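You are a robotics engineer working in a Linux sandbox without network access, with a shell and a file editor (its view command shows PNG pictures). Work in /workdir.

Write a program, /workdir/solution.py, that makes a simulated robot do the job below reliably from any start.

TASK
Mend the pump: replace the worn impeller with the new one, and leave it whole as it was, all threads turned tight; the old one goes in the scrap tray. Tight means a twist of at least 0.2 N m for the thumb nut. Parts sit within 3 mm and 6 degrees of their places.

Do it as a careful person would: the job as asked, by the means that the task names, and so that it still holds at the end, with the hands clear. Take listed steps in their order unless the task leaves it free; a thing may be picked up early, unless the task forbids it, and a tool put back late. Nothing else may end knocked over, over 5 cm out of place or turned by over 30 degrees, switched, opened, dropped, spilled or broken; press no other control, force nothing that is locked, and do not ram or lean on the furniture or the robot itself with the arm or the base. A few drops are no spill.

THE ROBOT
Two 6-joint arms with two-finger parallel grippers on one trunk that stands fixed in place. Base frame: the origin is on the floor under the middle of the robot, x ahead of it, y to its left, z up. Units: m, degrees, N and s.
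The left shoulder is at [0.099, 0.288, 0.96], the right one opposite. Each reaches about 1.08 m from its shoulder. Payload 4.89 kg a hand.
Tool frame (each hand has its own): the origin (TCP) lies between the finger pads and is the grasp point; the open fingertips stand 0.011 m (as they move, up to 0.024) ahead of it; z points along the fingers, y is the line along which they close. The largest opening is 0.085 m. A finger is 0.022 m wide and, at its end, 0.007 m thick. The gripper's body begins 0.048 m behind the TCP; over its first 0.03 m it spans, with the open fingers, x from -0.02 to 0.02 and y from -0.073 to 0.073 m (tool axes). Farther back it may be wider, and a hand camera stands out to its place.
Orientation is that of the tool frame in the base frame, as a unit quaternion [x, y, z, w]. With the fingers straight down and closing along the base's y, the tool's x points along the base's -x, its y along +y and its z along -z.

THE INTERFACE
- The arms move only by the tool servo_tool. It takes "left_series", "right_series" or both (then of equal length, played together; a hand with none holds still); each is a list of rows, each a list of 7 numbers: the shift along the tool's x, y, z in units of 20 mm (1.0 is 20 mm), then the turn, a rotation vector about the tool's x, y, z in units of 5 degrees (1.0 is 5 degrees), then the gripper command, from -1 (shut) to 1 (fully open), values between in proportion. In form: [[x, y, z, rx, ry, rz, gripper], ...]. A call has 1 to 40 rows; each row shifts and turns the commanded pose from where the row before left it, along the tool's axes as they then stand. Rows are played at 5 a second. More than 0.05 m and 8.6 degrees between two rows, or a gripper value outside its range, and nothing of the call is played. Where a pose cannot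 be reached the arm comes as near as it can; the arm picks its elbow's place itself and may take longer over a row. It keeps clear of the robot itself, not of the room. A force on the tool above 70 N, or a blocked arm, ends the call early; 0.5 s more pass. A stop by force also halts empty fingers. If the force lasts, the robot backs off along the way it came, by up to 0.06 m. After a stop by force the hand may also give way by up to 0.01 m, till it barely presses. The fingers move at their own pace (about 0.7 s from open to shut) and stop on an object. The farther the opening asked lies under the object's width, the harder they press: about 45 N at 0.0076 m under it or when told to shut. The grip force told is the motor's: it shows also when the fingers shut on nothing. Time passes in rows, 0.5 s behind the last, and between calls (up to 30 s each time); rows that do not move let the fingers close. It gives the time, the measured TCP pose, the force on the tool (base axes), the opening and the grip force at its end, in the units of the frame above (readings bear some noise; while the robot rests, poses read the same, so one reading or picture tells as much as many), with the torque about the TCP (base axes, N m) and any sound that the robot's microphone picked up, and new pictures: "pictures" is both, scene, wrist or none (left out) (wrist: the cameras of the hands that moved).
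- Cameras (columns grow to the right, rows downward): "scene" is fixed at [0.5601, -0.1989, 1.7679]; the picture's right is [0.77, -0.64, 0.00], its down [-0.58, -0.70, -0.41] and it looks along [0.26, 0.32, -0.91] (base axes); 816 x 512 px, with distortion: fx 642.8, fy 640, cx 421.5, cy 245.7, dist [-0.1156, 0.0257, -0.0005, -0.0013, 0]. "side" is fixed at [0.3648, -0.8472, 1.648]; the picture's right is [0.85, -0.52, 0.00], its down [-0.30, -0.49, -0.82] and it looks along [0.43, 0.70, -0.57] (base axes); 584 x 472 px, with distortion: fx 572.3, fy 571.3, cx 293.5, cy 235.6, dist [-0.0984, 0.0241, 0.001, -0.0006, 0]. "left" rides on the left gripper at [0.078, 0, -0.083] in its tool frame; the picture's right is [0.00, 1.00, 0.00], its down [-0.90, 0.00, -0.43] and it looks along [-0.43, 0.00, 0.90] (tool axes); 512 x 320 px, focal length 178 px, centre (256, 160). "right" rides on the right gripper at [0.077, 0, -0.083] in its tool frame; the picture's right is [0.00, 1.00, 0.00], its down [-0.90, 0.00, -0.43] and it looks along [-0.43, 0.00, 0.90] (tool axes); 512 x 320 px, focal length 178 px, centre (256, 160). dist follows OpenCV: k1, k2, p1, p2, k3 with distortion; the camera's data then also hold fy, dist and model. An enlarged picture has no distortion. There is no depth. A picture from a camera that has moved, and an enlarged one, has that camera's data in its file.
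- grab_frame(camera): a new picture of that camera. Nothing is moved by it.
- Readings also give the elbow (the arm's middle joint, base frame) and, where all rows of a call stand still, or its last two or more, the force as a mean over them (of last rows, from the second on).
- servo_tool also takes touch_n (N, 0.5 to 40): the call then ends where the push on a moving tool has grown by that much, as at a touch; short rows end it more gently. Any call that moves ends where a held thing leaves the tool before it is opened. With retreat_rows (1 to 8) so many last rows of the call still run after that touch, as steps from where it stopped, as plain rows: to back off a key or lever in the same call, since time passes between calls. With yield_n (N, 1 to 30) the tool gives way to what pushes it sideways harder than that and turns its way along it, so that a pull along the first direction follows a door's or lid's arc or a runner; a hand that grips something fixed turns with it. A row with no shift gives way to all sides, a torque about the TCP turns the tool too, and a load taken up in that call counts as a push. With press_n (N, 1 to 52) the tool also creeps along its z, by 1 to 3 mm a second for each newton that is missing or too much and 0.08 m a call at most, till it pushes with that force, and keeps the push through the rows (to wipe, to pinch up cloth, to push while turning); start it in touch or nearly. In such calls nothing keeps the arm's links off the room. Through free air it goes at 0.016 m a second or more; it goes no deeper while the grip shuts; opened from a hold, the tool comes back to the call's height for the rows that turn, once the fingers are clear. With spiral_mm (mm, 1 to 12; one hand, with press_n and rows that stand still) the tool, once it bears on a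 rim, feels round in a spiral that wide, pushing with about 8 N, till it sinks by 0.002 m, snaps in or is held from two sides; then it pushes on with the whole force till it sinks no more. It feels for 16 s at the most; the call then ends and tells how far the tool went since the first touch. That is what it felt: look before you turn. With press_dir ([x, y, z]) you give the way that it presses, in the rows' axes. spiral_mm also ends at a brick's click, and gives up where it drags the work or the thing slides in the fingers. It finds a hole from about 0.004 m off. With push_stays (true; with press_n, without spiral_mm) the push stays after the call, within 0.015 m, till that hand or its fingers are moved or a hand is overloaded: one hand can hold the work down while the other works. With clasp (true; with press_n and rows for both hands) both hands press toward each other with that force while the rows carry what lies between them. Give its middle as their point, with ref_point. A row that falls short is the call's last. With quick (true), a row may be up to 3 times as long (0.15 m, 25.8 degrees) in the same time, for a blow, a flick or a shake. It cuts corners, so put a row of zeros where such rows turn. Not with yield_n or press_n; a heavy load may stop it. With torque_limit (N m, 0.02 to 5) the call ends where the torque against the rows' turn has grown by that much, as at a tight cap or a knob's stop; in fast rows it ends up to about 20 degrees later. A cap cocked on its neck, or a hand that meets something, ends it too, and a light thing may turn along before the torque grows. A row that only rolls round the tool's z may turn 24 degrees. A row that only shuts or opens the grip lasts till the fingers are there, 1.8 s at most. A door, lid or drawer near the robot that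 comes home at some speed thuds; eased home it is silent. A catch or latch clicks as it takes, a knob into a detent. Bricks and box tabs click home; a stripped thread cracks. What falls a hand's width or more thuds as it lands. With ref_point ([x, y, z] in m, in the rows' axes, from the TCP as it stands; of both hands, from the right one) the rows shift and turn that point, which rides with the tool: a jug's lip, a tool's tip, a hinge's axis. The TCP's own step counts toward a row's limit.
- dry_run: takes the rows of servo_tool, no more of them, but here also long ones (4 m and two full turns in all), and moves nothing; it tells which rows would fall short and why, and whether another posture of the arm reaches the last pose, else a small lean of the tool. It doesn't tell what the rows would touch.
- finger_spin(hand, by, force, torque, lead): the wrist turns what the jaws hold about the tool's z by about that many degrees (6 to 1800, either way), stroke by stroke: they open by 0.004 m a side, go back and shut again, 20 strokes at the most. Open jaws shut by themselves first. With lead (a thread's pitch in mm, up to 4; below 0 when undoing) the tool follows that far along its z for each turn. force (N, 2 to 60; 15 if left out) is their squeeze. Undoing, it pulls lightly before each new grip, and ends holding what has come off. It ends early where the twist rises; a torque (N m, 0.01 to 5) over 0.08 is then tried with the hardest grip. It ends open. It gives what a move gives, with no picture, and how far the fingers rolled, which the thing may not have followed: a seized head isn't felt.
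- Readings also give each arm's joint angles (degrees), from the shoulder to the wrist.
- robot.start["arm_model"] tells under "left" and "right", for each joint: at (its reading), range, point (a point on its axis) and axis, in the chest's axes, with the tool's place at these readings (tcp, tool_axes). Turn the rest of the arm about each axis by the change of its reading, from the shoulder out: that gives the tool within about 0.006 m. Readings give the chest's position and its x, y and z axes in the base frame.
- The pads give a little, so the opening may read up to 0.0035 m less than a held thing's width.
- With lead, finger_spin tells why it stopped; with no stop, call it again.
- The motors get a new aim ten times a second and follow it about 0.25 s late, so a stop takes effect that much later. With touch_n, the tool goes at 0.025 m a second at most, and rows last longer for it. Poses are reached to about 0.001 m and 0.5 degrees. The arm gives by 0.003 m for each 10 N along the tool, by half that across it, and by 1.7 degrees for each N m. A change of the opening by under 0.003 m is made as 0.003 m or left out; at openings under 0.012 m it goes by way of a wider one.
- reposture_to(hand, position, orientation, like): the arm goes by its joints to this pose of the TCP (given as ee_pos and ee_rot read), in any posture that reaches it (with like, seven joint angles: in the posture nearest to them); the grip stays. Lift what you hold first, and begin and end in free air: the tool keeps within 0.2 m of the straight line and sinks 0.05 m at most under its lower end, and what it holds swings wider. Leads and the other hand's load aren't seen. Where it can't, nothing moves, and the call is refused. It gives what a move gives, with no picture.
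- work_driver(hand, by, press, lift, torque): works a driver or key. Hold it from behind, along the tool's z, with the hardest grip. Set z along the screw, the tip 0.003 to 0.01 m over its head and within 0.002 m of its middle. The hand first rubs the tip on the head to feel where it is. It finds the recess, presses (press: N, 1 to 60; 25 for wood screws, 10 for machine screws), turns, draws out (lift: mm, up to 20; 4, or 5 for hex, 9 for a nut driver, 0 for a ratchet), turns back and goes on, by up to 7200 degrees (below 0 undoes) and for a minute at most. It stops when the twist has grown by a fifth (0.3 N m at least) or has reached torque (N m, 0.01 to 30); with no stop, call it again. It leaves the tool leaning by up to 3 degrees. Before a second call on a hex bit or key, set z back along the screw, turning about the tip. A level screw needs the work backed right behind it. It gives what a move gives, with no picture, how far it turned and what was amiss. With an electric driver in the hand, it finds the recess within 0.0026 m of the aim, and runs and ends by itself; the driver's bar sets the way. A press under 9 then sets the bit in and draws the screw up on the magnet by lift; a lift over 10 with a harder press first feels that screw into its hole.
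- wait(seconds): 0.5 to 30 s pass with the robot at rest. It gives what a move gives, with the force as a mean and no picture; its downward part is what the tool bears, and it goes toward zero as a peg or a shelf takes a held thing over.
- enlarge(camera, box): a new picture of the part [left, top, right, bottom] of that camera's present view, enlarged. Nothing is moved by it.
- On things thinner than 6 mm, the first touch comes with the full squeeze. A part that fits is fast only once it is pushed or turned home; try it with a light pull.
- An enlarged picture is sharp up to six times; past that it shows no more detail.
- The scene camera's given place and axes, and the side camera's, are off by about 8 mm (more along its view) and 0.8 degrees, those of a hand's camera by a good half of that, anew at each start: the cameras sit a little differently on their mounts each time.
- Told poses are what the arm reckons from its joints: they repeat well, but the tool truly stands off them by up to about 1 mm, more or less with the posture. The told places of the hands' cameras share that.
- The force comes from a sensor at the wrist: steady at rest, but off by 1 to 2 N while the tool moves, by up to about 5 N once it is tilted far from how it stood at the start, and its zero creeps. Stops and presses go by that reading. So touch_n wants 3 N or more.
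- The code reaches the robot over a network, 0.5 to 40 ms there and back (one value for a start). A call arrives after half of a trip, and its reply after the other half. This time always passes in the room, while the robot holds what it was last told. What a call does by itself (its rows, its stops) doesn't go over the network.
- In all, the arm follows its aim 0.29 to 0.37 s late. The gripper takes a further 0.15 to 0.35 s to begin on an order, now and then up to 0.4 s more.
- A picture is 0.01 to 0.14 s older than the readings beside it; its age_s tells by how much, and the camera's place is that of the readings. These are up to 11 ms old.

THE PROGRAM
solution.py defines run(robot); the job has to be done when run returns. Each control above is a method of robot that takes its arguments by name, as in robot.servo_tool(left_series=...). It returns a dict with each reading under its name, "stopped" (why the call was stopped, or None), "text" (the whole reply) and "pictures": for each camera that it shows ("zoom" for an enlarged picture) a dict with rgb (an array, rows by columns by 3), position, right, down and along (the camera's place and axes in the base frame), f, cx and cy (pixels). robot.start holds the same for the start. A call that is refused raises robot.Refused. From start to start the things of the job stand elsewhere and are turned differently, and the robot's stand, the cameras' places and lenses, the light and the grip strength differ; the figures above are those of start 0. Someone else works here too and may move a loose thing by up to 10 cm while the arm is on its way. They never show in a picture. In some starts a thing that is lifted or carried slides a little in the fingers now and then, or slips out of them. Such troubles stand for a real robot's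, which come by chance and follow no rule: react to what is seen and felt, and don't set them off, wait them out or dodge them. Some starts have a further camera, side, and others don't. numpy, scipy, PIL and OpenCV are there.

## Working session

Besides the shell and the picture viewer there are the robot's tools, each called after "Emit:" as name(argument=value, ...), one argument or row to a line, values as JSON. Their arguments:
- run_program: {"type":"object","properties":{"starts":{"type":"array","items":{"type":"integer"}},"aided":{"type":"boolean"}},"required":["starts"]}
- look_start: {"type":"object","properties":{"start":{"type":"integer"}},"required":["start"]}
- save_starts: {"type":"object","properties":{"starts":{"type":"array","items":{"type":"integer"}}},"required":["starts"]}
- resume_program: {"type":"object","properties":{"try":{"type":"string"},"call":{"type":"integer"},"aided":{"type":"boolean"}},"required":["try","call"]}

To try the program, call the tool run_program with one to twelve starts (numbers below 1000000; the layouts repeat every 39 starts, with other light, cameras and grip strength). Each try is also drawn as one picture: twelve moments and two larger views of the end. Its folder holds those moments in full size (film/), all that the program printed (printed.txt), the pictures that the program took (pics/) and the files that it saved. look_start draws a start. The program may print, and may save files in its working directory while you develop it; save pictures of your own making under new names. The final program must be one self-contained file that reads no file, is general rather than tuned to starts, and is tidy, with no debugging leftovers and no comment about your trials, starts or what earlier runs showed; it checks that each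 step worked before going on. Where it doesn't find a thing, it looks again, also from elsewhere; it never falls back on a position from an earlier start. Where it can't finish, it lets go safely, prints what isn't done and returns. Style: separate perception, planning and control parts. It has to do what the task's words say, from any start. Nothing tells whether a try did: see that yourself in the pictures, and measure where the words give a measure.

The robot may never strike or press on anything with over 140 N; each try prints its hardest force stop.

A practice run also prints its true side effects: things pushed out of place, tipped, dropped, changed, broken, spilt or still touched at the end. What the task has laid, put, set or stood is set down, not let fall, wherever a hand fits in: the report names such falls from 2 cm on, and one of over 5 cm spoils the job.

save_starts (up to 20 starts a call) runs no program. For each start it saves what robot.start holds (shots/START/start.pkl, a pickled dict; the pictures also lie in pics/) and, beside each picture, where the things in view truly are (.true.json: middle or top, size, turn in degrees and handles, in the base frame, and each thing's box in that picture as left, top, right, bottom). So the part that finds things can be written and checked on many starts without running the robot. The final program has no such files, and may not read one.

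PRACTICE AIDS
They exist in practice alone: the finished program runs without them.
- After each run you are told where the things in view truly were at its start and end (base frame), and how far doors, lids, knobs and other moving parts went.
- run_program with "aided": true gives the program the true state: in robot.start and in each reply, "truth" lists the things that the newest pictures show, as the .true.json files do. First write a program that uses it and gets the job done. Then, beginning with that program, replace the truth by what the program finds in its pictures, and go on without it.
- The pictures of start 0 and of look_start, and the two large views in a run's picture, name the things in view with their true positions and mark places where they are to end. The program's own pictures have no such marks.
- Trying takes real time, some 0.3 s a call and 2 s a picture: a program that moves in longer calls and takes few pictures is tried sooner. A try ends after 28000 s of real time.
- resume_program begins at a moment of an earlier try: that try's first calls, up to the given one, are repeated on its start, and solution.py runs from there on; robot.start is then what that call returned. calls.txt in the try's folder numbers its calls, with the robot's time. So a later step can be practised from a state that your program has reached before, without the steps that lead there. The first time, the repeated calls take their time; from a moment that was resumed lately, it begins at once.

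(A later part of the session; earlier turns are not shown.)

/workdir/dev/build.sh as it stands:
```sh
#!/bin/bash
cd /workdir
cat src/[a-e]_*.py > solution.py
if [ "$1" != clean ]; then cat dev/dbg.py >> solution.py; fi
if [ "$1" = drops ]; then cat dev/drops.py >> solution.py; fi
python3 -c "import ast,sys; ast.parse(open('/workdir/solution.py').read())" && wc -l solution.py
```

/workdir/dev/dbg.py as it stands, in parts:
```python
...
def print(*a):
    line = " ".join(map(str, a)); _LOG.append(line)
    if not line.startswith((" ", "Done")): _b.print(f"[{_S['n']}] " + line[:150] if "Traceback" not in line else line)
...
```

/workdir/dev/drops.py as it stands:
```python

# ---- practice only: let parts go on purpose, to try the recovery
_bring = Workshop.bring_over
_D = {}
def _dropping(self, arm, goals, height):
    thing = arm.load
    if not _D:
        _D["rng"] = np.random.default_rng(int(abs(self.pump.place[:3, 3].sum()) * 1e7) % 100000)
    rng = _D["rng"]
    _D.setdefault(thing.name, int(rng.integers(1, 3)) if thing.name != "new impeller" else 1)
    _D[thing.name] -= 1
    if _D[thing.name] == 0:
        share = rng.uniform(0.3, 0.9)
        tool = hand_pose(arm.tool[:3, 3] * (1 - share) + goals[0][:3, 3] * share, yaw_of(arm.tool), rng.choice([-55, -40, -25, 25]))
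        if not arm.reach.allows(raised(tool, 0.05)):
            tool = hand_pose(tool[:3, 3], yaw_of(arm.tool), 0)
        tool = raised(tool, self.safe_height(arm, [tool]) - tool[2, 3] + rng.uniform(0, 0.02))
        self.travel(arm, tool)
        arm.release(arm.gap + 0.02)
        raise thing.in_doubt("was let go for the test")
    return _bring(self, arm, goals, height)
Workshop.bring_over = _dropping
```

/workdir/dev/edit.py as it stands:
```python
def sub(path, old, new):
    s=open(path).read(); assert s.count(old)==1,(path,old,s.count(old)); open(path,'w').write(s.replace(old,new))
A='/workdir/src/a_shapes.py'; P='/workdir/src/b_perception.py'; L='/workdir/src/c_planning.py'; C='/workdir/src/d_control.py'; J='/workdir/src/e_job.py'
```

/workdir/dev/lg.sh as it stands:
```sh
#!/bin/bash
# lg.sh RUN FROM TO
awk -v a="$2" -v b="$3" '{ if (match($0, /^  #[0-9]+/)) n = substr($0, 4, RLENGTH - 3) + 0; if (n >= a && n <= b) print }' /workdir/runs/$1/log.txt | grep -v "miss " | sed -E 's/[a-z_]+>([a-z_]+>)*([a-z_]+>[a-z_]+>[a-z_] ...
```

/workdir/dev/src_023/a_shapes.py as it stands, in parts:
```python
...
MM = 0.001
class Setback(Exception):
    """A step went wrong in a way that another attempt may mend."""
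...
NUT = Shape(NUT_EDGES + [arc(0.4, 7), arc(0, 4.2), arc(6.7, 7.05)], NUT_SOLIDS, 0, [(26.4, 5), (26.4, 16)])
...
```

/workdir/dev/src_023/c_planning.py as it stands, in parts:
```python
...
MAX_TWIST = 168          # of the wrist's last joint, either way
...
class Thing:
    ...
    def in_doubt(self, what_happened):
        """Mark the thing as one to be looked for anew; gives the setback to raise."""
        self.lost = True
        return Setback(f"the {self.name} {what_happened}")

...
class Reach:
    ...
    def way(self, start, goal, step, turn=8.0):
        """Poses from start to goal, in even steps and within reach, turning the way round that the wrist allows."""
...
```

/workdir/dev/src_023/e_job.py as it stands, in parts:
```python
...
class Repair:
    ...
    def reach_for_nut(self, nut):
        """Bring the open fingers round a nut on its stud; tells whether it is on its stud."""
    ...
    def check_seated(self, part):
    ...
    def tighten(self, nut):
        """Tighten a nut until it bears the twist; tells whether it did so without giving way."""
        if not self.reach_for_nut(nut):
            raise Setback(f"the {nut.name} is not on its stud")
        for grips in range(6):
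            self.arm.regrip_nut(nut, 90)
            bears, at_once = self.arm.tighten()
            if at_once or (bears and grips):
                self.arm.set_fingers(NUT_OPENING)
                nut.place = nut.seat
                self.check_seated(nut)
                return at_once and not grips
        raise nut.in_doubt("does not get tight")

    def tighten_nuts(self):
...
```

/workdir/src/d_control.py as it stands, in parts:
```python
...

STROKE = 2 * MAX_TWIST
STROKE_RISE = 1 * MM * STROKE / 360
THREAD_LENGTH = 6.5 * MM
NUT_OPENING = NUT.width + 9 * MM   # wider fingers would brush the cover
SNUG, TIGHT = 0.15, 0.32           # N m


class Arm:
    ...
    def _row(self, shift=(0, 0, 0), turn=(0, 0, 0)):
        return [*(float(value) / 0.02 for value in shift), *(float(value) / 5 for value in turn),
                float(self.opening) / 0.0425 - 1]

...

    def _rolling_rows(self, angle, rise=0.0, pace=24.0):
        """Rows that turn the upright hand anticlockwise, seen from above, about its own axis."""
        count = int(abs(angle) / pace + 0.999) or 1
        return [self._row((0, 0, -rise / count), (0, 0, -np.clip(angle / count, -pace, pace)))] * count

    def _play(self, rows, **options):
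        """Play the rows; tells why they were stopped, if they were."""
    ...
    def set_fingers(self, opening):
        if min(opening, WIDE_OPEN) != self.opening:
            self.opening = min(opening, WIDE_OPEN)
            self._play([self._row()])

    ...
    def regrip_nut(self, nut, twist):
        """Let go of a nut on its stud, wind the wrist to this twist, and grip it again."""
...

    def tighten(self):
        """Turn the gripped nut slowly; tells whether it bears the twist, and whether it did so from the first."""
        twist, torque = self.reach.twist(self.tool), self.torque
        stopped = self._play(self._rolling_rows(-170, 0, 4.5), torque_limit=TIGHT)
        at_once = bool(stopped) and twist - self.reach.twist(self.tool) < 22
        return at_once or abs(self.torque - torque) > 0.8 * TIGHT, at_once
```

```bash
cd /workdir && dev/lg.sh 019_start87 366 388 150 | grep -v "^    find" ; sed -n '369,373p' runs/019_start87/calls.txt; cat > dev/probe.py <<'E'
import numpy as np
from scipy.spatial.transform import Rotation as R
OPEN = 0.0354/0.0425-1
STILL=[0,0,0,0,0,0,-1]
def run(robot):
    def go(rows, **k): return robot.servo_tool(left_series=rows, **k)
    def j7(r): return r['left_joint angles'][6]
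    def nuts():
        t=robot.grab_frame(camera='left').get('truth')
        return sorted((e['centre'][1],e['yaw']) for e in t if 'nut' in e['name']), [(e['tilt'],e['foot_top_z']) for e in t if 'cover' in e['name']]
    r=robot.start
    print(r['left_ee_pos'],j7(r),r['left_finger_gap'],nuts())
    r=go([[0,0,0.05,0,0,0,-1]]+[[0,0,0.003,0,0,4,-1]]*6+[STILL]*2)
    for i in range(21):
        r=go([[0,0,0.0014,0,0,1,-1]]*2+[STILL]*2)
        print(f'j7 {j7(r):.0f} T {r["left_ft_torque"][2]:.2f} gap {r["left_finger_gap"]} Fz {r["left_wrist_force"][2]:.1f}',*nuts())
E
cp dev/probe.py solution.py
```

```text
  #366 t698 l 16r  p[885.4 200.2 830.4] yaw161.9 lean179.8 j7 168 gap35.6 F[ 0.2  0.7 -0.3] Tz-0.010 screw_down>run_down>regrip_nut
  #367 t700 l 1r  p[885.4 200.1 830.6] yaw161.9 lean179.8 j7 168 gap26.8 F[-0.4  0.7 -0.1] Tz0.000 regrip_nut>shut_on>set_fingers
  #368 t703 l 15r {'torque_limit': 0.15} p[885.2 200.4 829.4] yaw-174.3 lean179.8 j7 -168 gap26.8 F[0.6 0.2 2.4] Tz0.010 screw_down>run_down>tighten_s
  #369 t704 l 1r  p[885.1 200.1 828. ] yaw-174.3 lean179.8 j7 -168 gap35.6 F[ 0.3  0.8 -0.1] Tz-0.010 run_down>regrip_nut>set_fingers
  #370 t708 l 16r  p[885.3 199.8 830.2] yaw162.2 lean179.8 j7 168 gap35.6 F[-0.1  0.8 -0.2] Tz-0.010 screw_down>run_down>regrip_nut
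  #371 t710 l 1r  p[885.3 200.  829.3] yaw162.2 lean179.8 j7 168 gap26.8 F[0.1 1.7 0.2] Tz0.010 regrip_nut>shut_on>set_fingers
  #372 t713 l 15r {'torque_limit': 0.15} p[885.1 200.2 828.6] yaw-131.8 lean179.8 j7 -126 gap26.8 F[0.7 0.8 0.1] Tz-0.140 screw_down>run_down>tighten_
  #373 t715 l 1r  p[885.1 200.1 828.5] yaw-131.7 lean179.7 j7 -126 gap35.6 F[-0.2  0.5  0.1] Tz-0.020 screw_down>run_down>set_fingers
  #374 t716 l 3r  p[885.5 200.  858.7] yaw-131.7 lean179.9 j7 -126 gap35.6 F[-0.2  0.5 -1. ] Tz-0.020 check_seated>back_off>move
  #375 t717 l 2r  p[885.5 200.1 886.6] yaw-131.7 lean179.7 j7 -126 gap35.6 F[ 0.4  0.4 -0.2] Tz0.010 check_seated>travel>move
  #376 t721 l 17r  p[885.3 200.1 889.9] yaw-5.6 lean180.0 j7 0 gap35.6 F[ 0.1  0.6 -0.7] Tz0.000 check_seated>travel>move
  #377 enlarge {'camera': 'left', 'box': [213, 135, 298, 188]} screw_down>check_seated>view
      truth pump cover [0.879, 0.259, 0.821] yaw -90.0 tilt 1 foot [0.795, 0.847]
      truth thumb nut [0.885, 0.2, 0.809] yaw 149.0 tilt 0 foot [0.801, 0.818]
    check_seated NUT [-0.  -0.  -0.9 -0.2 -0.2 -0. ] share 0.85
Done: screw down the second nut.
  #378 t722 l 1r  p[885.3 200.1 889.9] yaw-5.6 lean180.0 j7 0 gap42.8 F[-0.1  0.8 -0.8] Tz0.010 approach>hover>set_fingers
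  #379 t724 l 4r  p[885.1 320.  892. ] yaw2.4 lean179.9 j7 0 gap42.8 F[ 0.2  0.4 -0.5] Tz-0.010 hover>travel>move
  #380 enlarge {'camera': 'left', 'box': [212, 133, 300, 188]} approach>sight>view
      truth inlet plate [0.885, 0.26, 0.8] yaw -90.0 tilt 0 foot [0.787, 0.812]
  #381 t725 l 1r  p[885.  319.9 891.9] yaw2.4 lean180.0 j7 0 gap35.6 F[ 0.3  0.8 -0.3] Tz-0.020 run_down>reach_for_nut>set_fingers
  #382 t726 l 4r  p[884.7 319.7 851.5] yaw2.4 lean180.0 j7 0 gap35.6 F[0.2 0.8 0.7] Tz0.000 reach_down>settle>move
  #383 t728 l 5r {'touch_n': 5.0} p[884.8 319.7 831.5] yaw2.4 lean180.0 j7 0 gap35.6 F[0.1 1.2 0.6] Tz-0.020 reach_for_nut>reach_down>feel
  #384 t730 l 8r  p[884.8 319.7 831.6] yaw170.7 lean179.8 j7 168 gap35.6 F[-0.3  0.7  0.1] Tz0.000 screw_down>run_down>regrip_nut
  #385 t732 l 1r  p[884.9 320.1 831.7] yaw170.8 lean179.8 j7 168 gap26.0 F[-0.1  1.   0.1] Tz0.010 regrip_nut>shut_on>set_fingers
  #386 t737 l 15r {'torque_limit': 0.15} p[884.9 319.8 830.8] yaw-148.3 lean179.8 j7 -151 gap26.0 F[0.5 1.1 1.1] Tz-0.090 screw_down>run_down>tighten_
  #387 t738 l 1r  p[884.9 319.7 830.8] yaw-148.0 lean179.8 j7 -150 gap35.2 F[0.1 0.6 0.1] Tz0.010 screw_down>run_down>set_fingers
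  #388 t740 l 3r  p[885.1 320.  860.6] yaw-147.4 lean179.8 j7 -150 gap35.2 F[-0.1  0.8 -0.2] Tz-0.010 check_seated>back_off>move
369 704.5 s servo_tool
370 708.3 s servo_tool
371 709.8 s servo_tool
372 713.4 s servo_tool
373 714.6 s servo_tool
```

Emit:
resume_program(
  try="019_start87",
  call=371,
  aided=true,
)

```text
start 87: the program ran to its end; ended at 743 s after 44 calls; force stops 0; side effects: pump nut1 is still touched; picture: runs/029_start87/film.png
truly, at the start (base frame, m): new impeller middle [0.897, 0.02, 0.739], turned -52.0 degrees; pump cover middle [0.879, 0.26, 0.821], turned -90.0 degrees; thumb nut middle [0.885, 0.32, 0.809], turned -90.0 degrees; thumb nut middle [0.885, 0.2, 0.809], turned -90.0 degrees; scrap tray top [0.905, -0.18, 0.729], turned -90.0 degrees
truly, at the end (base frame, m): new impeller middle [0.885, 0.26, 0.791], turned 0.0 degrees; pump cover middle [0.879, 0.259, 0.821], turned -90.0 degrees; thumb nut middle [0.885, 0.32, 0.811], turned 51.0 degrees; thumb nut middle [0.885, 0.2, 0.809], turned 114.0 degrees; worn impeller middle [0.907, -0.18, 0.743], turned -90.0 degrees; scrap tray top [0.905, -0.18, 0.729], turned -90.0 degrees; leaflet middle [1.122, 0.187, 0.858], turned -98.0 degrees; scrap tray middle [0.905, -0.18, 0.737], turned -90.0 degrees
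[0.8853, 0.2001, 0.8292] 168.1 0.0268 ([(0.2, 83.0), (0.32, 51.0)], [(0, [0.796, 0.846])])
j7 38 T 0.01 gap 0.0268 Fz 2.4 [(0.2, -47.0), (0.32, 51.0)] [(1, [0.796, 0.847])]
j7 28 T 0.01 gap 0.0268 Fz 2.4 [(0.2, -57.0), (0.32, 51.0)] [(1, [0.796, 0.847])]
j7 18 T 0.03 gap 0.0268 Fz 2.3 [(0.2, -67.0), (0.32, 51.0)] [(1, [0.796, 0.847])]
j7 8 T 0.03 gap 0.0268 Fz 2.2 [(0.2, -77.0), (0.32, 51.0)] [(1, [0.796, 0.847])]
j7 -2 T 0.00 gap 0.0268 Fz 2.4 [(0.2, -87.0), (0.32, 51.0)] [(1, [0.796, 0.847])]
j7 -12 T 0.01 gap 0.0268 Fz 2.6 [(0.2, -97.0), (0.32, 51.0)] [(1, [0.795, 0.847])]
j7 -22 T 0.02 gap 0.0268 Fz 2.6 [(0.2, -107.0), (0.32, 51.0)] [(1, [0.795, 0.847])]
j7 -32 T 0.03 gap 0.0268 Fz 2.2 [(0.2, -117.0), (0.32, 51.0)] [(1, [0.795, 0.847])]
j7 -42 T 0.06 gap 0.0268 Fz 2.8 [(0.2, -127.0), (0.32, 51.0)] [(1, [0.795, 0.847])]
j7 -52 T 0.04 gap 0.0268 Fz 2.6 [(0.2, -137.0), (0.32, 51.0)] [(1, [0.795, 0.847])]
j7 -62 T 0.05 gap 0.0268 Fz 2.6 [(0.2, -147.0), (0.32, 51.0)] [(1, [0.795, 0.847])]
j7 -72 T 0.05 gap 0.0268 Fz 2.4 [(0.2, -157.0), (0.32, 51.0)] [(1, [0.795, 0.847])]
j7 -82 T 0.08 gap 0.0268 Fz 2.5 [(0.2, -167.0), (0.32, 51.0)] [(1, [0.795, 0.847])]
j7 -92 T 0.07 gap 0.0268 Fz 2.7 [(0.2, -177.0), (0.32, 51.0)] [(1, [0.795, 0.847])]
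j7 -102 T 0.08 gap 0.0268 Fz 0.9 [(0.2, 173.0), (0.32, 51.0)] [(1, [0.795, 0.847])]
j7 -112 T 0.12 gap 0.0268 Fz 0.6 [(0.2, 163.0), (0.32, 51.0)] [(1, [0.795, 0.847])]
j7 -122 T 0.15 gap 0.0268 Fz 0.1 [(0.2, 153.0), (0.32, 51.0)] [(1, [0.795, 0.847])]
j7 -132 T 0.19 gap 0.0268 Fz 0.4 [(0.2, 143.0), (0.32, 51.0)] [(1, [0.795, 0.847])]
j7 -142 T 0.23 gap 0.0268 Fz 0.3 [(0.2, 133.0), (0.32, 51.0)] [(1, [0.795, 0.847])]
j7 -152 T 0.23 gap 0.0268 Fz 1.0 [(0.2, 123.0), (0.32, 51.0)] [(1, [0.795, 0.847])]
j7 -162 T 0.21 gap 0.0268 Fz 0.3 [(0.2, 114.0), (0.32, 51.0)] [(1, [0.795, 0.847])]
```

```bash
cd /workdir && grep -nE "unscrew" runs/019_start87/log.txt | head -5 | cut -c1-200; cat > dev/probe.py <<'E'
import numpy as np
from scipy.spatial.transform import Rotation as R
OPEN = 0.0354/0.0425-1
STILL=[0,0,0,0,0,0,-1]
def run(robot):
    def go(rows, **k):
        r=robot.servo_tool(left_series=rows, **k)
        for l in r['text'].splitlines():
            if 'crack' in l or 'sound' in l or 'heard' in l: print('**',l[:150])
        return r
    def j7(r): return r['left_joint angles'][6]
    def nuts():
        t=robot.grab_frame(camera='left').get('truth')
        return [e['yaw'] for e in sorted((e for e in t if 'nut' in e['name']),key=lambda e:e['centre'][1])]
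    r=robot.start
    p0=np.array(r['left_ee_pos'])
    for n,(dy,steps) in enumerate(((0.12,28),(0.0,12))):
        r=go([[0,0,-1,0,0,0,OPEN]]*4)
        r=go([[0,0,0,0,0,(j7(r)-120)/5/14,OPEN]]*14)
        m=R.from_quat(r['left_ee_rot']).as_matrix()
        d=m.T@(p0+[0,dy,0.08]-np.array(r['left_ee_pos']))/0.02/6
        r=go([[*map(float,d),0,0,0,OPEN]]*6)
        m=R.from_quat(r['left_ee_rot']).as_matrix()
        d=m.T@(p0+[0,dy,0]-np.array(r['left_ee_pos']))/0.02/16
        r=go([[*map(float,d),0,0,0,OPEN]]*16,touch_n=5)
        print('open T',r['left_ft_torque'][2],nuts())
        go([STILL])
        for i in range(steps):
            r=go([[0,0,0,0,0,0.7,-1]]*2+[STILL]*2)
            print(f'{j7(r):.0f} T{r["left_ft_torque"][2]:.2f} g{r["left_finger_gap"]*1000:.1f}',*nuts())
        r=go([[0,0,0,0,0,0,OPEN]])
    go([[0,0,-1,0,0,0,OPEN]]*4)
E
cp dev/probe.py solution.py
```

```text
80:  #34 t74 l 8r  p[885.1 319.7 829.4] yaw-165.6 lean179.6 j7 -168 gap35.6 F[ 0.  -0.2  0.3] Tz0.010 take_off>unscrew>regrip_nut
82:  #35 t75 l 1r  p[885.1 320.2 829.5] yaw-165.6 lean179.6 j7 -168 gap26.8 F[-0.3  0.1  0.9] Tz0.000 take_off>unscrew>regrip_nut>shut_on>set_fingers
83:  #36 t79 l 17r  p[884.9 320.1 830.4] yaw170.5 lean179.9 j7 168 gap26.8 F[-0.5 -0.7 -9.4] Tz0.040 take_off>unscrew>undo_stroke
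84:  #37 t80 l 1r  p[884.9 320.1 830.4] yaw170.5 lean179.9 j7 168 gap26.8 F[-1.2  0.  -2.9] Tz0.030 take_off>unscrew>undo_stroke
85:  #38 t81 l 1r  p[884.9 320.2 831.8] yaw170.5 lean179.8 j7 168 gap35.6 F[-0.2 -0.1 -0.4] Tz0.000 take_off>unscrew>regrip_nut>set_fingers
```

Emit:
resume_program(
  try="023_start24",
  call=395,
  aided=true,
)

```text
start 24: the program ran to its end; ended at 829 s after 95 calls; force stops 0; side effects: none; picture: runs/030_start24/film.png
truly, at the start (base frame, m): new impeller middle [0.728, 0.077, 0.739], turned 85.0 degrees; pump cover middle [0.879, 0.16, 0.821], turned -90.0 degrees; thumb nut middle [0.885, 0.22, 0.809], turned -90.0 degrees; thumb nut middle [0.885, 0.1, 0.809], turned -90.0 degrees; scrap tray top [0.905, -0.28, 0.729], turned -90.0 degrees; scrap tray middle [0.905, -0.28, 0.737], turned -90.0 degrees
truly, at the end (base frame, m): pump cover middle [0.879, 0.159, 0.821], turned -90.0 degrees; thumb nut middle [0.885, 0.22, 0.81], turned -62.0 degrees; thumb nut middle [0.885, 0.1, 0.809], turned 153.0 degrees; worn impeller middle [0.903, -0.28, 0.743], turned -180.0 degrees; scrap tray top [0.905, -0.28, 0.729], turned -90.0 degrees; leaflet middle [1.182, -0.052, 0.858], turned -85.0 degrees; scrap tray middle [0.905, -0.28, 0.737], turned -90.0 degrees
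open T 0.01 [154.0, -5.0]
106 T0.24 g26.8 154.0 -11.0
99 T0.30 g26.8 154.0 -18.0
91 T0.37 g26.8 154.0 -25.0
84 T0.39 g26.8 154.0 -31.0
78 T0.35 g26.8 154.0 -37.0
70 T0.25 g26.8 154.0 -38.0
63 T0.20 g26.8 154.0 -38.0
56 T0.25 g26.0 154.0 -38.0
50 T0.29 g26.4 154.0 -43.0
43 T0.40 g26.4 154.0 -49.0
36 T0.35 g26.4 154.0 -56.0
29 T0.51 g26.4 154.0 -62.0
22 T0.41 g26.8 154.0 -62.0
14 T0.28 g26.8 154.0 -62.0
7 T0.10 g26.4 154.0 -62.0
1 T0.44 g26.4 154.0 -62.0
-6 T0.41 g26.8 154.0 -62.0
-14 T0.30 g26.8 154.0 -62.0
-21 T0.17 g26.8 154.0 -62.0
-28 T0.37 g26.0 154.0 -62.0
-34 T0.43 g26.8 154.0 -62.0
-42 T0.34 g26.8 154.0 -62.0
-49 T0.20 g26.8 154.0 -62.0
-56 T0.26 g26.0 154.0 -62.0
-62 T0.57 g26.4 154.0 -62.0
-69 T0.38 g26.8 154.0 -62.0
-77 T0.21 g26.8 154.0 -62.0
-84 T0.14 g26.4 154.0 -62.0
open T 0.01 [154.0, -62.0]
122 T0.28 g26.8 154.0 -62.0
114 T0.13 g26.8 154.0 -62.0
107 T0.20 g26.0 154.0 -62.0
100 T0.44 g26.4 154.0 -62.0
93 T0.31 g26.8 154.0 -62.0
86 T0.19 g26.8 154.0 -62.0
79 T0.07 g26.4 154.0 -62.0
73 T0.41 g26.4 154.0 -62.0
65 T0.28 g26.8 153.0 -62.0
58 T0.29 g26.8 153.0 -62.0
51 T0.05 g26.4 153.0 -62.0
45 T0.29 g26.0 153.0 -62.0
```

```bash
cd /workdir/dev && cat > e24.py <<'E'
from edit import *
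sub(C, '''SNUG, TIGHT = 0.15, 0.32           # N m
''', '''TIGHTENING_STEP = 7
SNUG, TIGHT_ENOUGH, TIGHT = 0.15, 0.28, 0.36   # N m
''')
sub(C, '''NUT_OPENING = NUT.width + 9 * MM   # wider fingers would brush the cover
''', '''NUT_OPENING = NUT.width + 9 * MM               # wider fingers would brush the cover
''')
sub(C, '''    def tighten(self):
        """Turn the gripped nut slowly; tells whether it bears the twist, and whether it did so from the first."""
        twist, torque = self.reach.twist(self.tool), self.torque
        stopped = self._play(self._rolling_rows(-170, 0, 4.5), torque_limit=TIGHT)
        at_once = bool(stopped) and twist - self.reach.twist(self.tool) < 22
        return at_once or abs(self.torque - torque) > 0.8 * TIGHT, at_once
''', '''    def tighten(self, unloaded):
        """Turn the gripped nut on in steps, for one stroke at most, until it bears the full twist.

        The twist is read at rest, where the sensor is steady; unloaded is its reading with open fingers.
        Gives the twist borne after each step, which is low wherever the fingers slip over the knurl.
        """
        borne = []
        while max(borne, default=0) < TIGHT and len(borne) < STROKE // TIGHTENING_STEP:
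            if self._play(self._rolling_rows(-TIGHTENING_STEP) + [self._row()] * 2):
                raise Setback(f"the {self.side} hand ran into something")
            borne.append(self.torque - unloaded)
        return borne
''')
sub(C, '''    def _rolling_rows(self, angle, rise=0.0, pace=24.0):
        """Rows that turn the upright hand anticlockwise, seen from above, about its own axis."""
        count = int(abs(angle) / pace + 0.999) or 1
        return [self._row((0, 0, -rise / count), (0, 0, -np.clip(angle / count, -pace, pace)))] * count
''', '''    def _rolling_rows(self, angle, rise=0.0):
        """Rows that turn the upright hand anticlockwise, seen from above, about its own axis."""
        count = int(abs(angle) / MAX_ROLL + 0.999) or 1
        return [self._row((0, 0, -rise / count), (0, 0, -np.clip(angle / count, -MAX_ROLL, MAX_ROLL)))] * count
''')
sub(C, '''STROKE = 2 * MAX_TWIST
''', '''MAX_ROLL = 24.0                                # of the hand in one row
STROKE = 2 * MAX_TWIST
''')
sub(J, '''        """Tighten a nut until it bears the twist; tells whether it did so without giving way."""
        if not self.reach_for_nut(nut):
            raise Setback(f"the {nut.name} is not on its stud")
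        for grips in range(6):
            self.arm.regrip_nut(nut, 90)
            bears, at_once = self.arm.tighten()
            if at_once or (bears and grips):
                self.arm.set_fingers(NUT_OPENING)
                nut.place = nut.seat
                self.check_seated(nut)
                return at_once and not grips
        raise nut.in_doubt("does not get tight")
''', '''        """Tighten a nut until it bears the twist; tells whether it did so within a few steps."""
        if not self.reach_for_nut(nut):
            raise Setback(f"the {nut.name} is not on its stud")
        arm, borne = self.arm, []
        unloaded = arm.torque
        for _ in range(3):
            arm.regrip_nut(nut, MAX_TWIST)
            borne += arm.tighten(unloaded)
            if max(borne) >= TIGHT_ENOUGH:
                print(f"The {nut.name} bears a twist of {max(borne):.2f} N m.")
                arm.set_fingers(NUT_OPENING)
                nut.place = nut.seat
                self.check_seated(nut)
                return len(borne) <= 6
        raise nut.in_doubt("does not get tight")
''')
E
python3 e24.py && cd .. && dev/build.sh && python3 dev/names.py | grep -v "unused local"; sed -n 80,140p dev/dbg.py; ls runs | sed 's/.*start//' | sort -n | uniq | tr '\n' ' '
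```

```text
1861 solution.py
unused run
_heed = Arm._heed_readings
def _heeding(self):
    print(f"      miss {(self.tool - self.aim)[:3, 3] * 1000} {turn_of(self.tool @ inv(self.aim))}"); _heed(self)
Arm._heed_readings = _heeding
def run(robot):
    t = _time.time()
    try: _run(_Robot(robot))
    except Exception: print(_tb.format_exc())
    print("sim", _S["t"], "real", round(_time.time() - t), "calls", _S["n"])
    open("log.txt", "w").write("\n".join(_LOG))
0 1 2 3 4 5 6 7 8 9 10 11 12 13 14 15 17 19 20 21 22 23 24 25 26 27 28 29 30 31 39 40 41 42 43 44 45 46 47 48 49 50 51 52 53 54 55 56 57 58 78 79 80 81 82 83 84 85 86 87 88 89 90 91 92 94 
```

Emit:
run_program(
  starts=[59,62,63,67,100,105],
  aided=true,
)

```text
start 59: the program ran to its end; ended at 797 s after 422 calls; force stops 0; side effects: none; picture: runs/031_start59/film.png
truly, at the start (base frame, m): new impeller middle [0.751, 0.028, 0.739], turned 24.0 degrees; pump cover middle [0.829, 0.16, 0.821], turned -90.0 degrees; thumb nut middle [0.835, 0.22, 0.809], turned -90.0 degrees; thumb nut middle [0.835, 0.1, 0.809], turned -90.0 degrees; scrap tray top [0.855, -0.28, 0.729], turned -90.0 degrees; scrap tray middle [0.855, -0.28, 0.737], turned -90.0 degrees
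truly, at the end (base frame, m): new impeller middle [0.835, 0.16, 0.791], turned 90.0 degrees; pump cover middle [0.829, 0.16, 0.821], turned -90.0 degrees; thumb nut middle [0.835, 0.22, 0.81], turned -47.0 degrees; thumb nut middle [0.835, 0.1, 0.809], turned 162.0 degrees; worn impeller middle [0.858, -0.281, 0.743], turned 180.0 degrees; scrap tray top [0.855, -0.28, 0.729], turned -90.0 degrees
[397] The first nut bears a twist of 0.42 N m.
[414] The second nut bears a twist of 0.51 N m.
[422] sim 797.0 real 1296 calls 422

start 62: the program ran to its end; ended at 822 s after 440 calls; force stops 0; side effects: none; picture: runs/031_start62/film.png
truly, at the start (base frame, m): new impeller middle [0.717, -0.031, 0.739], turned -180.0 degrees; inlet plate middle [0.835, 0.06, 0.799], turned -90.0 degrees; pump cover middle [0.829, 0.06, 0.821], turned -90.0 degrees; thumb nut middle [0.835, 0.12, 0.809], turned -90.0 degrees; thumb nut middle [0.835, 0.0, 0.809], turned -90.0 degrees; scrap tray top [0.756, -0.185, 0.729], turned -91.0 degrees; scrap tray middle [0.756, -0.185, 0.737], turned -91.0 degrees
truly, at the end (base frame, m): new impeller middle [0.835, 0.06, 0.791], turned -180.0 degrees; inlet plate middle [0.835, 0.06, 0.799], turned -90.0 degrees; pump cover middle [0.829, 0.059, 0.821], turned -90.0 degrees; thumb nut middle [0.835, 0.12, 0.81], turned -59.0 degrees; thumb nut middle [0.835, 0.0, 0.809], turned 163.0 degrees; worn impeller middle [0.757, -0.186, 0.743], turned -165.0 degrees; scrap tray top [0.756, -0.185, 0.729], turned -91.0 degrees
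[416] The first nut bears a twist of 0.36 N m.
[432] The second nut bears a twist of 0.51 N m.
[440] sim 821.5 real 1354 calls 440

start 63: the program ran to its end; ended at 1030 s after 549 calls; force stops 0; side effects: none; picture: runs/031_start63/film.png
truly, at the start (base frame, m): new impeller middle [0.728, 0.077, 0.739], turned 85.0 degrees; pump cover middle [0.879, 0.16, 0.821], turned -90.0 degrees; thumb nut middle [0.885, 0.22, 0.809], turned -90.0 degrees; thumb nut middle [0.885, 0.1, 0.809], turned -90.0 degrees; scrap tray top [0.905, -0.28, 0.729], turned -90.0 degrees; scrap tray middle [0.905, -0.28, 0.737], turned -90.0 degrees
truly, at the end (base frame, m): new impeller middle [0.885, 0.16, 0.791], turned 90.0 degrees; inlet plate middle [0.885, 0.161, 0.799], turned -97.0 degrees; pump cover middle [0.879, 0.159, 0.821], turned -90.0 degrees; thumb nut middle [0.885, 0.22, 0.81], turned -77.0 degrees; thumb nut middle [0.885, 0.1, 0.809], turned 168.0 degrees; worn impeller middle [0.904, -0.28, 0.743], turned 120.0 degrees; scrap tray top [0.905, -0.28, 0.729], turned -90.0 degrees
[69] Setback: the first nut slipped out of the fingers.
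[71] Looking for the first nut.
[123] Setback: the second nut slipped out of the fingers.
[125] Looking for the second nut.
[200] Setback: the worn impeller slipped out of the fingers.
[202] Looking for the worn impeller.
[250] Setback: the new impeller does not sit right.
[252] Looking for the new impeller.
[336] Setback: the first nut slipped out of the fingers.
[338] Looking for the first nut.
[346] The first nut lies tilted by 180 degrees.
[365] Looking for the first nut.
[372] The first nut lies tilted by 90 degrees.
[388] Looking for the first nut.
[525] The first nut bears a twist of 0.39 N m.
[541] The second nut bears a twist of 0.45 N m.
[549] sim 1029.7 real 1585 calls 549

start 67: the program ran to its end; ended at 1500 s after 592 calls; force stops 0; side effects: none; picture: runs/031_start67/film.png
truly, at the start (base frame, m): new impeller middle [0.811, -0.249, 0.739], turned -3.0 degrees; pump cover middle [0.829, 0.11, 0.821], turned -90.0 degrees; thumb nut middle [0.835, 0.17, 0.809], turned -90.0 degrees; thumb nut middle [0.835, 0.05, 0.809], turned -90.0 degrees; scrap tray top [0.729, -0.057, 0.729], turned -16.0 degrees; scrap tray middle [0.729, -0.057, 0.737], turned -16.0 degrees
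truly, at the end (base frame, m): new impeller middle [0.835, 0.11, 0.791], turned 91.0 degrees; inlet plate middle [0.926, 0.329, 0.737], turned -90.0 degrees; pump cover middle [0.919, 0.33, 0.759], turned -90.0 degrees; thumb nut middle [0.816, 0.27, 0.733], turned -57.0 degrees; thumb nut middle [0.806, 0.34, 0.733], turned -59.0 degrees; worn impeller middle [0.729, -0.058, 0.743], turned -120.0 degrees; scrap tray top [0.729, -0.057, 0.729], turned -16.0 degrees
[67] Setback: the first nut slipped out of the fingers.
[69] Looking for the first nut.
[167] The inlet plate has come away with the cover, and is left in it.
[198] Setback: the new impeller is not seen between the fingers.
[200] Looking for the new impeller.
[283] Looking for the inlet plate.
[321] Setback: the inlet plate is not to be found.
[323] Looking for the inlet plate.
[360] Setback: the inlet plate is not to be found.
[362] Looking for the inlet plate.
[399] Setback: the inlet plate is not to be found.
[401] Looking for the inlet plate.
[438] Setback: the inlet plate is not to be found.
[439] Looking for the inlet plate.
[476] Setback: the inlet plate is not to be found.
[477] Looking for the inlet plate.
[514] Setback: the inlet plate is not to be found.
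[515] Looking for the inlet plate.
[552] Setback: the inlet plate is not to be found.
[553] Looking for the inlet plate.
[590] Setback: the inlet plate is not to be found.
[590] Giving up, as there were too many setbacks. Not done: make sure of the inlet plate; start the first nut; screw down the second nut; screw down the fir
[592] sim 1500.1 real 2417 calls 592

start 100: the program ran to its end; ended at 841 s after 458 calls; force stops 0; side effects: none; picture: runs/031_start100/film.png
truly, at the start (base frame, m): new impeller middle [0.912, 0.012, 0.739], turned -37.0 degrees; pump cover middle [0.879, 0.16, 0.821], turned -90.0 degrees; thumb nut middle [0.885, 0.22, 0.809], turned -90.0 degrees; thumb nut middle [0.885, 0.1, 0.809], turned -90.0 degrees; scrap tray top [0.905, -0.28, 0.729], turned -90.0 degrees; scrap tray middle [0.905, -0.28, 0.737], turned -90.0 degrees
truly, at the end (base frame, m): new impeller middle [0.885, 0.16, 0.791], turned 0.0 degrees; inlet plate middle [0.886, 0.16, 0.799], turned -90.0 degrees; pump cover middle [0.879, 0.159, 0.821], turned -90.0 degrees; thumb nut middle [0.885, 0.22, 0.81], turned -61.0 degrees; thumb nut middle [0.885, 0.1, 0.809], turned 160.0 degrees; worn impeller middle [0.905, -0.28, 0.743], turned -90.0 degrees; scrap tray top [0.905, -0.28, 0.729], turned -90.0 degrees
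[288] Setback: the first nut is not seen between the fingers.
[290] Looking for the first nut.
[433] The first nut bears a twist of 0.37 N m.
[450] The second nut bears a twist of 0.38 N m.
[458] sim 841.2 real 1362 calls 458

start 105: the program ran to its end; ended at 811 s after 429 calls; force stops 0; side effects: none; picture: runs/031_start105/film.png
truly, at the start (base frame, m): new impeller middle [0.7, -0.109, 0.739], turned 43.0 degrees; pump cover middle [0.829, 0.16, 0.821], turned -90.0 degrees; thumb nut middle [0.835, 0.22, 0.809], turned -90.0 degrees; thumb nut middle [0.835, 0.1, 0.809], turned -90.0 degrees; scrap tray top [0.922, -0.016, 0.729], turned -148.0 degrees
truly, at the end (base frame, m): new impeller middle [0.835, 0.16, 0.791], turned 90.0 degrees; pump cover middle [0.829, 0.159, 0.821], turned -90.0 degrees; thumb nut middle [0.835, 0.22, 0.81], turned -52.0 degrees; thumb nut middle [0.835, 0.1, 0.809], turned 159.0 degrees; worn impeller middle [0.922, -0.016, 0.743], turned -76.0 degrees; scrap tray top [0.922, -0.016, 0.729], turned -148.0 degrees
[407] The first nut bears a twist of 0.40 N m.
[421] The second nut bears a twist of 0.42 N m.
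[429] sim 810.7 real 1340 calls 429
```

```bash
cd /workdir && dev/lg.sh 031_start67 140 168 190 | grep -vE "l [0-9]+r|r [0-9]+r" ; echo ......; dev/lg.sh 031_start67 232 292 200 | grep -vE "travel>move"; ls runs/031_start67 | grep -E "^o(16|26|27|28)"
```

```text
  #141 enlarge {'camera': 'left', 'box': [200, 164, 305, 229]} check_hold>view_of_load>view
      truth pump cover [0.828, 0.109, 0.821] yaw -90.0 tilt 0 foot [0.796, 0.846]
      truth thumb nut [0.805, 0.34, 0.788] yaw -59.0 tilt 0 foot [0.78, 0.797]
    held NUT at [ 0.   0.  29.3] change [ 0.2  0.1  0.7 -0.   0.5  0. ] share 1.00 (2.8s)
  #146 enlarge {'camera': 'left', 'box': [208, 131, 298, 186]} set_down>sight>view
      truth thumb nut [0.806, 0.34, 0.733] yaw -59.0 tilt 0 foot [0.725, 0.742]
    find NUT guess [805.5 340.  725.1   0.    0.   -0.2] -> [806.2 340.3 725.1  -0.    0.   -0.2] share 0.95 (0.1s)
Done: take off the second nut.
  #150 enlarge {'camera': 'left', 'box': [154, 97, 354, 221]} approach>sight>view
    find COVER guess [835.5 109.8 796.1   0.    0.   -0.1] -> [834.9 109.4 796.2  -0.    0.   -0. ] share 0.75 (1.5s)
  #153 enlarge {'camera': 'left', 'box': [132, 119, 373, 269]} take>grasp>view
    grasp COVER [-0.3 -0.2  0.8 -0.1  0.2  0.1] share 0.68
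  #159 enlarge {'camera': 'left', 'box': [129, 116, 377, 271]} check_hold>view_of_load>view
      truth pump cover [0.92, 0.33, 0.805] yaw -90.0 tilt 0 foot [0.78, 0.83]
    held COVER at [ 0.8  0.  51.2] change [-0.   0.1 -0.9 -0.   0.   0.1] share 0.77 (6.4s)
  #164 enlarge {'camera': 'left', 'box': [154, 95, 355, 221]} set_down>sight>view
      truth pump cover [0.92, 0.329, 0.759] yaw -90.0 tilt 0 foot [0.734, 0.784]
    find COVER guess [925.5 330.  735.    0.    0.    0.1] -> [925.9 329.3 735.    0.   -0.    0.1] share 0.91 (1.5s)
Done: take off the cover.
  #167 enlarge {'camera': 'left', 'box': [173, 107, 333, 207]} take_off_plate>sight>view
      truth worn impeller [0.835, 0.11, 0.791] yaw -90.0 tilt 0 foot [0.777, 0.805]
    find PLATE guess [835.5 109.8 787.1   0.    0.   -0.1] -> None share 0.00 (0.1s)
    find PLATE guess [835.5 109.8 787.1   0.    0.   -0.1] -> None share 0.00 (0.1s)
The inlet plate has come away with the cover, and is left in it.
Done: take off the inlet plate.
......
  #232 enlarge {'camera': 'left', 'box': [187, 139, 318, 221]} take>grasp>view
    grasp NEW_IMPELLER [-0.3 -0.1  0.2 -0.5 -0.2  0.1] share 0.90
  #233 t463 l 1r  p[ 685.8 -179.9  765.4] yaw-74.7 lean179.7 j7 -40 gap18.0 F[0.  0.2 0.1] Tz0.020 grasp>shut_on>set_fingers
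  #234 t465 l 5r {'touch_n': 15} p[ 686.7 -179.7  789. ] yaw-74.7 lean179.7 j7 -40 gap18.0 F[ 0.2  0.  -0.7] Tz0.010 grasp>lift>feel
  #238 enlarge {'camera': 'left', 'box': [184, 137, 322, 223]} check_hold>view_of_load>view
      truth new impeller [0.835, 0.11, 0.824] yaw 98.0 tilt 0 foot [0.81, 0.838]
    held NEW_IMPELLER at [-0.2  0.  40.2] change [ 0.   0.1 -1.8  0.1 -2.  -7.6] share 0.87 (5.5s)
  #239 t478 l 3r  p[837.  109.6 840. ] yaw-7.9 lean177.6 j7 4 gap17.6 F[-0.5  0.1  0. ] Tz0.020 insert>settle>move
  #240 t481 l 15r {'touch_n': 5.0} p[836.8 109.7 817.7] yaw-7.9 lean177.7 j7 4 gap17.6 F[-1.3  0.8  0.4] Tz0.020 fit_part>insert>feel STOP row 15 (left hand): touch; the commanded pose now lies on the
  #241 t482 l 1r  p[836.8 109.7 817.7] yaw-7.9 lean177.7 j7 4 gap34.4 F[-0.4  0.2  0.2] Tz0.020 insert>release>set_fingers
  #242 t484 l 3r  p[838.8 109.8 848. ] yaw-7.9 lean177.7 j7 4 gap34.4 F[-0.4  0.  -0.5] Tz0.000 check_seated>back_off>move
  #244 enlarge {'camera': 'left', 'box': [202, 118, 305, 183]} fit_part>check_seated>view
      truth new impeller [0.835, 0.11, 0.791] yaw 91.0 tilt 0 foot [0.777, 0.805]
    find NEW_IMPELLER guess [835.5 109.8 776.9   0.    0.  180. ] -> [ 835.7  109.4  777.4   -0.    -0.2 -179.5] share 0.88 (0.3s)
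    check_seated NEW_IMPELLER [-0.  -0.   1.3  0.7 -0.5  0.3] share 0.78
Done: fit the new impeller.
Done: fit the inlet plate.
  #245 t487 l 1r  p[835.5 109.4 878.4] yaw-12.4 lean179.7 j7 0 gap58.4 F[ 0.   0.  -0.5] Tz0.000 approach>hover>set_fingers
  #248 enlarge {'camera': 'left', 'box': [154, 97, 352, 220]} approach>sight>view
    find COVER guess [925.9 329.3 735.    0.    0.    0.1] -> [926.  329.1 734.9  -0.    0.    0.1] share 0.86 (1.8s)
  #249 t493 l 4r  p[925.7 328.9 813. ] yaw0.3 lean179.8 j7 -2 gap58.4 F[0.5 0.4 0.6] Tz0.020 reach_down>settle>move
  #250 t495 l 7r {'touch_n': 5.0} p[926.1 328.7 786.4] yaw0.3 lean179.8 j7 -2 gap58.4 F[-0.1 -0.2  0.1] Tz0.030 grasp>reach_down>feel
  #251 enlarge {'camera': 'left', 'box': [134, 119, 374, 269]} take>grasp>view
    grasp COVER [-0.1  0.3 -0.  -0.1 -0.1 -0.1] share 0.76
  #252 t497 l 1r  p[926.1 328.6 786.7] yaw0.3 lean179.8 j7 -2 gap42.0 F[-0.1 -0.4  0.4] Tz0.030 grasp>shut_on>set_fingers
  #253 t499 l 5r {'touch_n': 15} p[925.7 328.2 811. ] yaw0.3 lean179.8 j7 -2 gap42.0 F[-0.3  0.1 -0.6] Tz0.000 grasp>lift>feel
  #257 enlarge {'camera': 'left', 'box': [130, 117, 376, 271]} check_hold>view_of_load>view
      truth inlet plate [0.926, 0.329, 0.737] yaw -90.0 tilt 0 foot [0.725, 0.75]
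      truth pump cover [0.83, 0.109, 0.852] yaw -90.0 tilt 0 foot [0.827, 0.877]
    held COVER at [ 0.2  0.  51.8] change [ 0.2  0.2 -0.  -0.   0.2  0. ] share 0.78 (7.5s)
  #258 t513 l 2r  p[835.4 109.9 872. ] yaw0.3 lean179.8 j7 13 gap42.0 F[ 0.  -0.5 -0.2] Tz0.020 insert>settle>move
  #259 t516 l 15r {'touch_n': 5.0} p[835.5 110.  847.8] yaw0.3 lean179.8 j7 13 gap42.0 F[-0.1  0.5  0. ] Tz0.020 fit_part>insert>feel STOP row 15 (left hand): touch; the commanded pose now lies on the
  #260 t518 l 1r  p[835.5 110.  847.9] yaw0.3 lean179.8 j7 13 gap58.4 F[-0.3  0.2 -0.1] Tz0.020 insert>release>set_fingers
  #261 t519 l 4r  p[835.7 109.7 877.8] yaw0.3 lean179.8 j7 13 gap58.4 F[-0.1  0.1 -0.7] Tz0.000 check_seated>back_off>move
  #264 enlarge {'camera': 'left', 'box': [164, 101, 347, 216]} fit_part>check_seated>view
      truth pump cover [0.829, 0.11, 0.82] yaw -90.0 tilt 0 foot [0.795, 0.845]
    find COVER guess [835.5 109.8 796.1  -0.   -0.   -0.1] -> [835.4 109.6 796.   -0.    0.1   0. ] share 0.79 (1.3s)
    check_seated COVER [-0.  -0.  -0.   0.2 -0.1  0. ] share 0.73
Done: fit the cover.
  #266 grab_frame {'camera': 'scene'} make_sure_of_plate>spot_from_afar>view
    find PLATE guess [835.5 109.8 725.1   0.    0.   -0.1] -> [927.8 330.9 724.   -0.    0.   -0.1] share 0.92 (0.7s)
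  #267 grab_frame {'camera': 'side'} make_sure_of_plate>spot_from_afar>view
    find PLATE guess [835.5 109.8 725.1   0.    0.   -0.1] -> [927.  334.1 724.2  -0.    0.   -0.1] share 0.84 (0.7s)
  #269 enlarge {'camera': 'left', 'box': [154, 96, 353, 220]} approach>sight>view
    find COVER guess [835.5 109.8 796.1   0.    0.   -0.1] -> [835.1 109.6 796.1  -0.    0.    0. ] share 0.79 (1.7s)
  #270 t536 l 4r  p[835.2 110.2 874.2] yaw-0.1 lean179.7 j7 12 gap58.4 F[-0.1  0.3  0. ] Tz0.010 reach_down>settle>move
  #271 t538 l 7r {'touch_n': 5.0} p[835.3 110.  847.4] yaw-0.1 lean179.7 j7 12 gap58.4 F[0.1 0.2 0.3] Tz0.020 grasp>reach_down>feel
  #272 enlarge {'camera': 'left', 'box': [133, 119, 372, 269]} take>grasp>view
    grasp COVER [-0.1 -0.1 -0.1 -0.1  0.3 -0.1] share 0.67
  #273 t540 l 1r  p[835.2 110.1 847.6] yaw-0.1 lean179.8 j7 12 gap42.0 F[-0.1  0.1 -0.1] Tz0.020 grasp>shut_on>set_fingers
  #274 t542 l 5r {'touch_n': 15} p[835.1 109.9 871.3] yaw-0.1 lean179.9 j7 12 gap42.0 F[ 0.1  0.2 -0.9] Tz-0.010 grasp>lift>feel
  #278 enlarge {'camera': 'left', 'box': [130, 117, 377, 272]} check_hold>view_of_load>view
      truth pump cover [0.92, 0.33, 0.804] yaw -90.0 tilt 0 foot [0.779, 0.829]
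    held COVER at [-0.1  0.  51.5] change [-0.5  0.1 -0.1 -0.   0.   0.1] share 0.77 (7.2s)
  #279 t555 l 2r  p[925.3 329.8 831.5] yaw-0.1 lean179.9 j7 -3 gap42.0 F[ 0.4  0.  -0.7] Tz0.020 put_aside>set_down>move
  #280 t558 l 18r {'touch_n': 5.0} p[925.  330.  786.4] yaw-0.1 lean179.8 j7 -3 gap42.0 F[0.2 0.5 1.6] Tz0.010 put_aside>set_down>feel STOP row 14 (left hand): touch; the commanded pose now lies on th
  #281 t560 l 1r  p[925.  330.  786.3] yaw-0.1 lean179.8 j7 -3 gap58.4 F[0.5 0.1 0.3] Tz0.020 set_down>release>set_fingers
  #282 t561 l 5r  p[925.  329.9 846.4] yaw-0.1 lean179.8 j7 -3 gap58.4 F[-0.2  0.  -0.3] Tz0.000 set_down>back_off>move
  #283 enlarge {'camera': 'left', 'box': [155, 97, 353, 221]} set_down>sight>view
      truth pump cover [0.919, 0.33, 0.759] yaw -90.0 tilt 0 foot [0.734, 0.784]
    find COVER guess [925.5 330.  734.9   0.    0.   -0.1] -> [925.3 329.7 734.9  -0.   -0.    0. ] share 0.88 (1.6s)
Looking for the inlet plate.
  #286 grab_frame {'camera': 'left'} seek>sightings>view
  #287 enlarge {'camera': 'left', 'box': [114, 37, 394, 212]} seek>sightings>view
    find PLATE guess [835.5 109.8 725.1   0.    0.   -0.1] -> None share 0.00 (0.5s)
    find PLATE guess [835.5 109.8 787.1  -0.   -0.   -0.1] -> None share 0.00 (0.1s)
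    tumbled PLATE 50 places -> None share [0] (6.5s)
  #289 grab_frame {'camera': 'scene'} sightings>spot_from_afar>view
    find PLATE guess [835.5 109.8 725.1   0.    0.   -0.1] -> None share 0.00 (0.7s)
  #290 grab_frame {'camera': 'side'} sightings>spot_from_afar>view
    find PLATE guess [835.5 109.8 725.1   0.    0.   -0.1] -> None share 0.00 (0.7s)
  #292 grab_frame {'camera': 'left'} seek>sightings>view
o164_035_COVER.jpg
o167_036_PLATE.jpg
o167_037_PLATE.jpg
o264_062_COVER.jpg
o264_063_check_seatedCOVER.jpg
o266_064_PLATE.jpg
o267_065_PLATE.jpg
o269_066_COVER.jpg
o272_067_graspCOVER.jpg
o278_068_heldCOVER.jpg
o283_069_COVER.jpg
o287_070_PLATE.jpg
o287_071_PLATE.jpg
o287_072_tumbledPLATE.jpg
o289_073_PLATE.jpg
```

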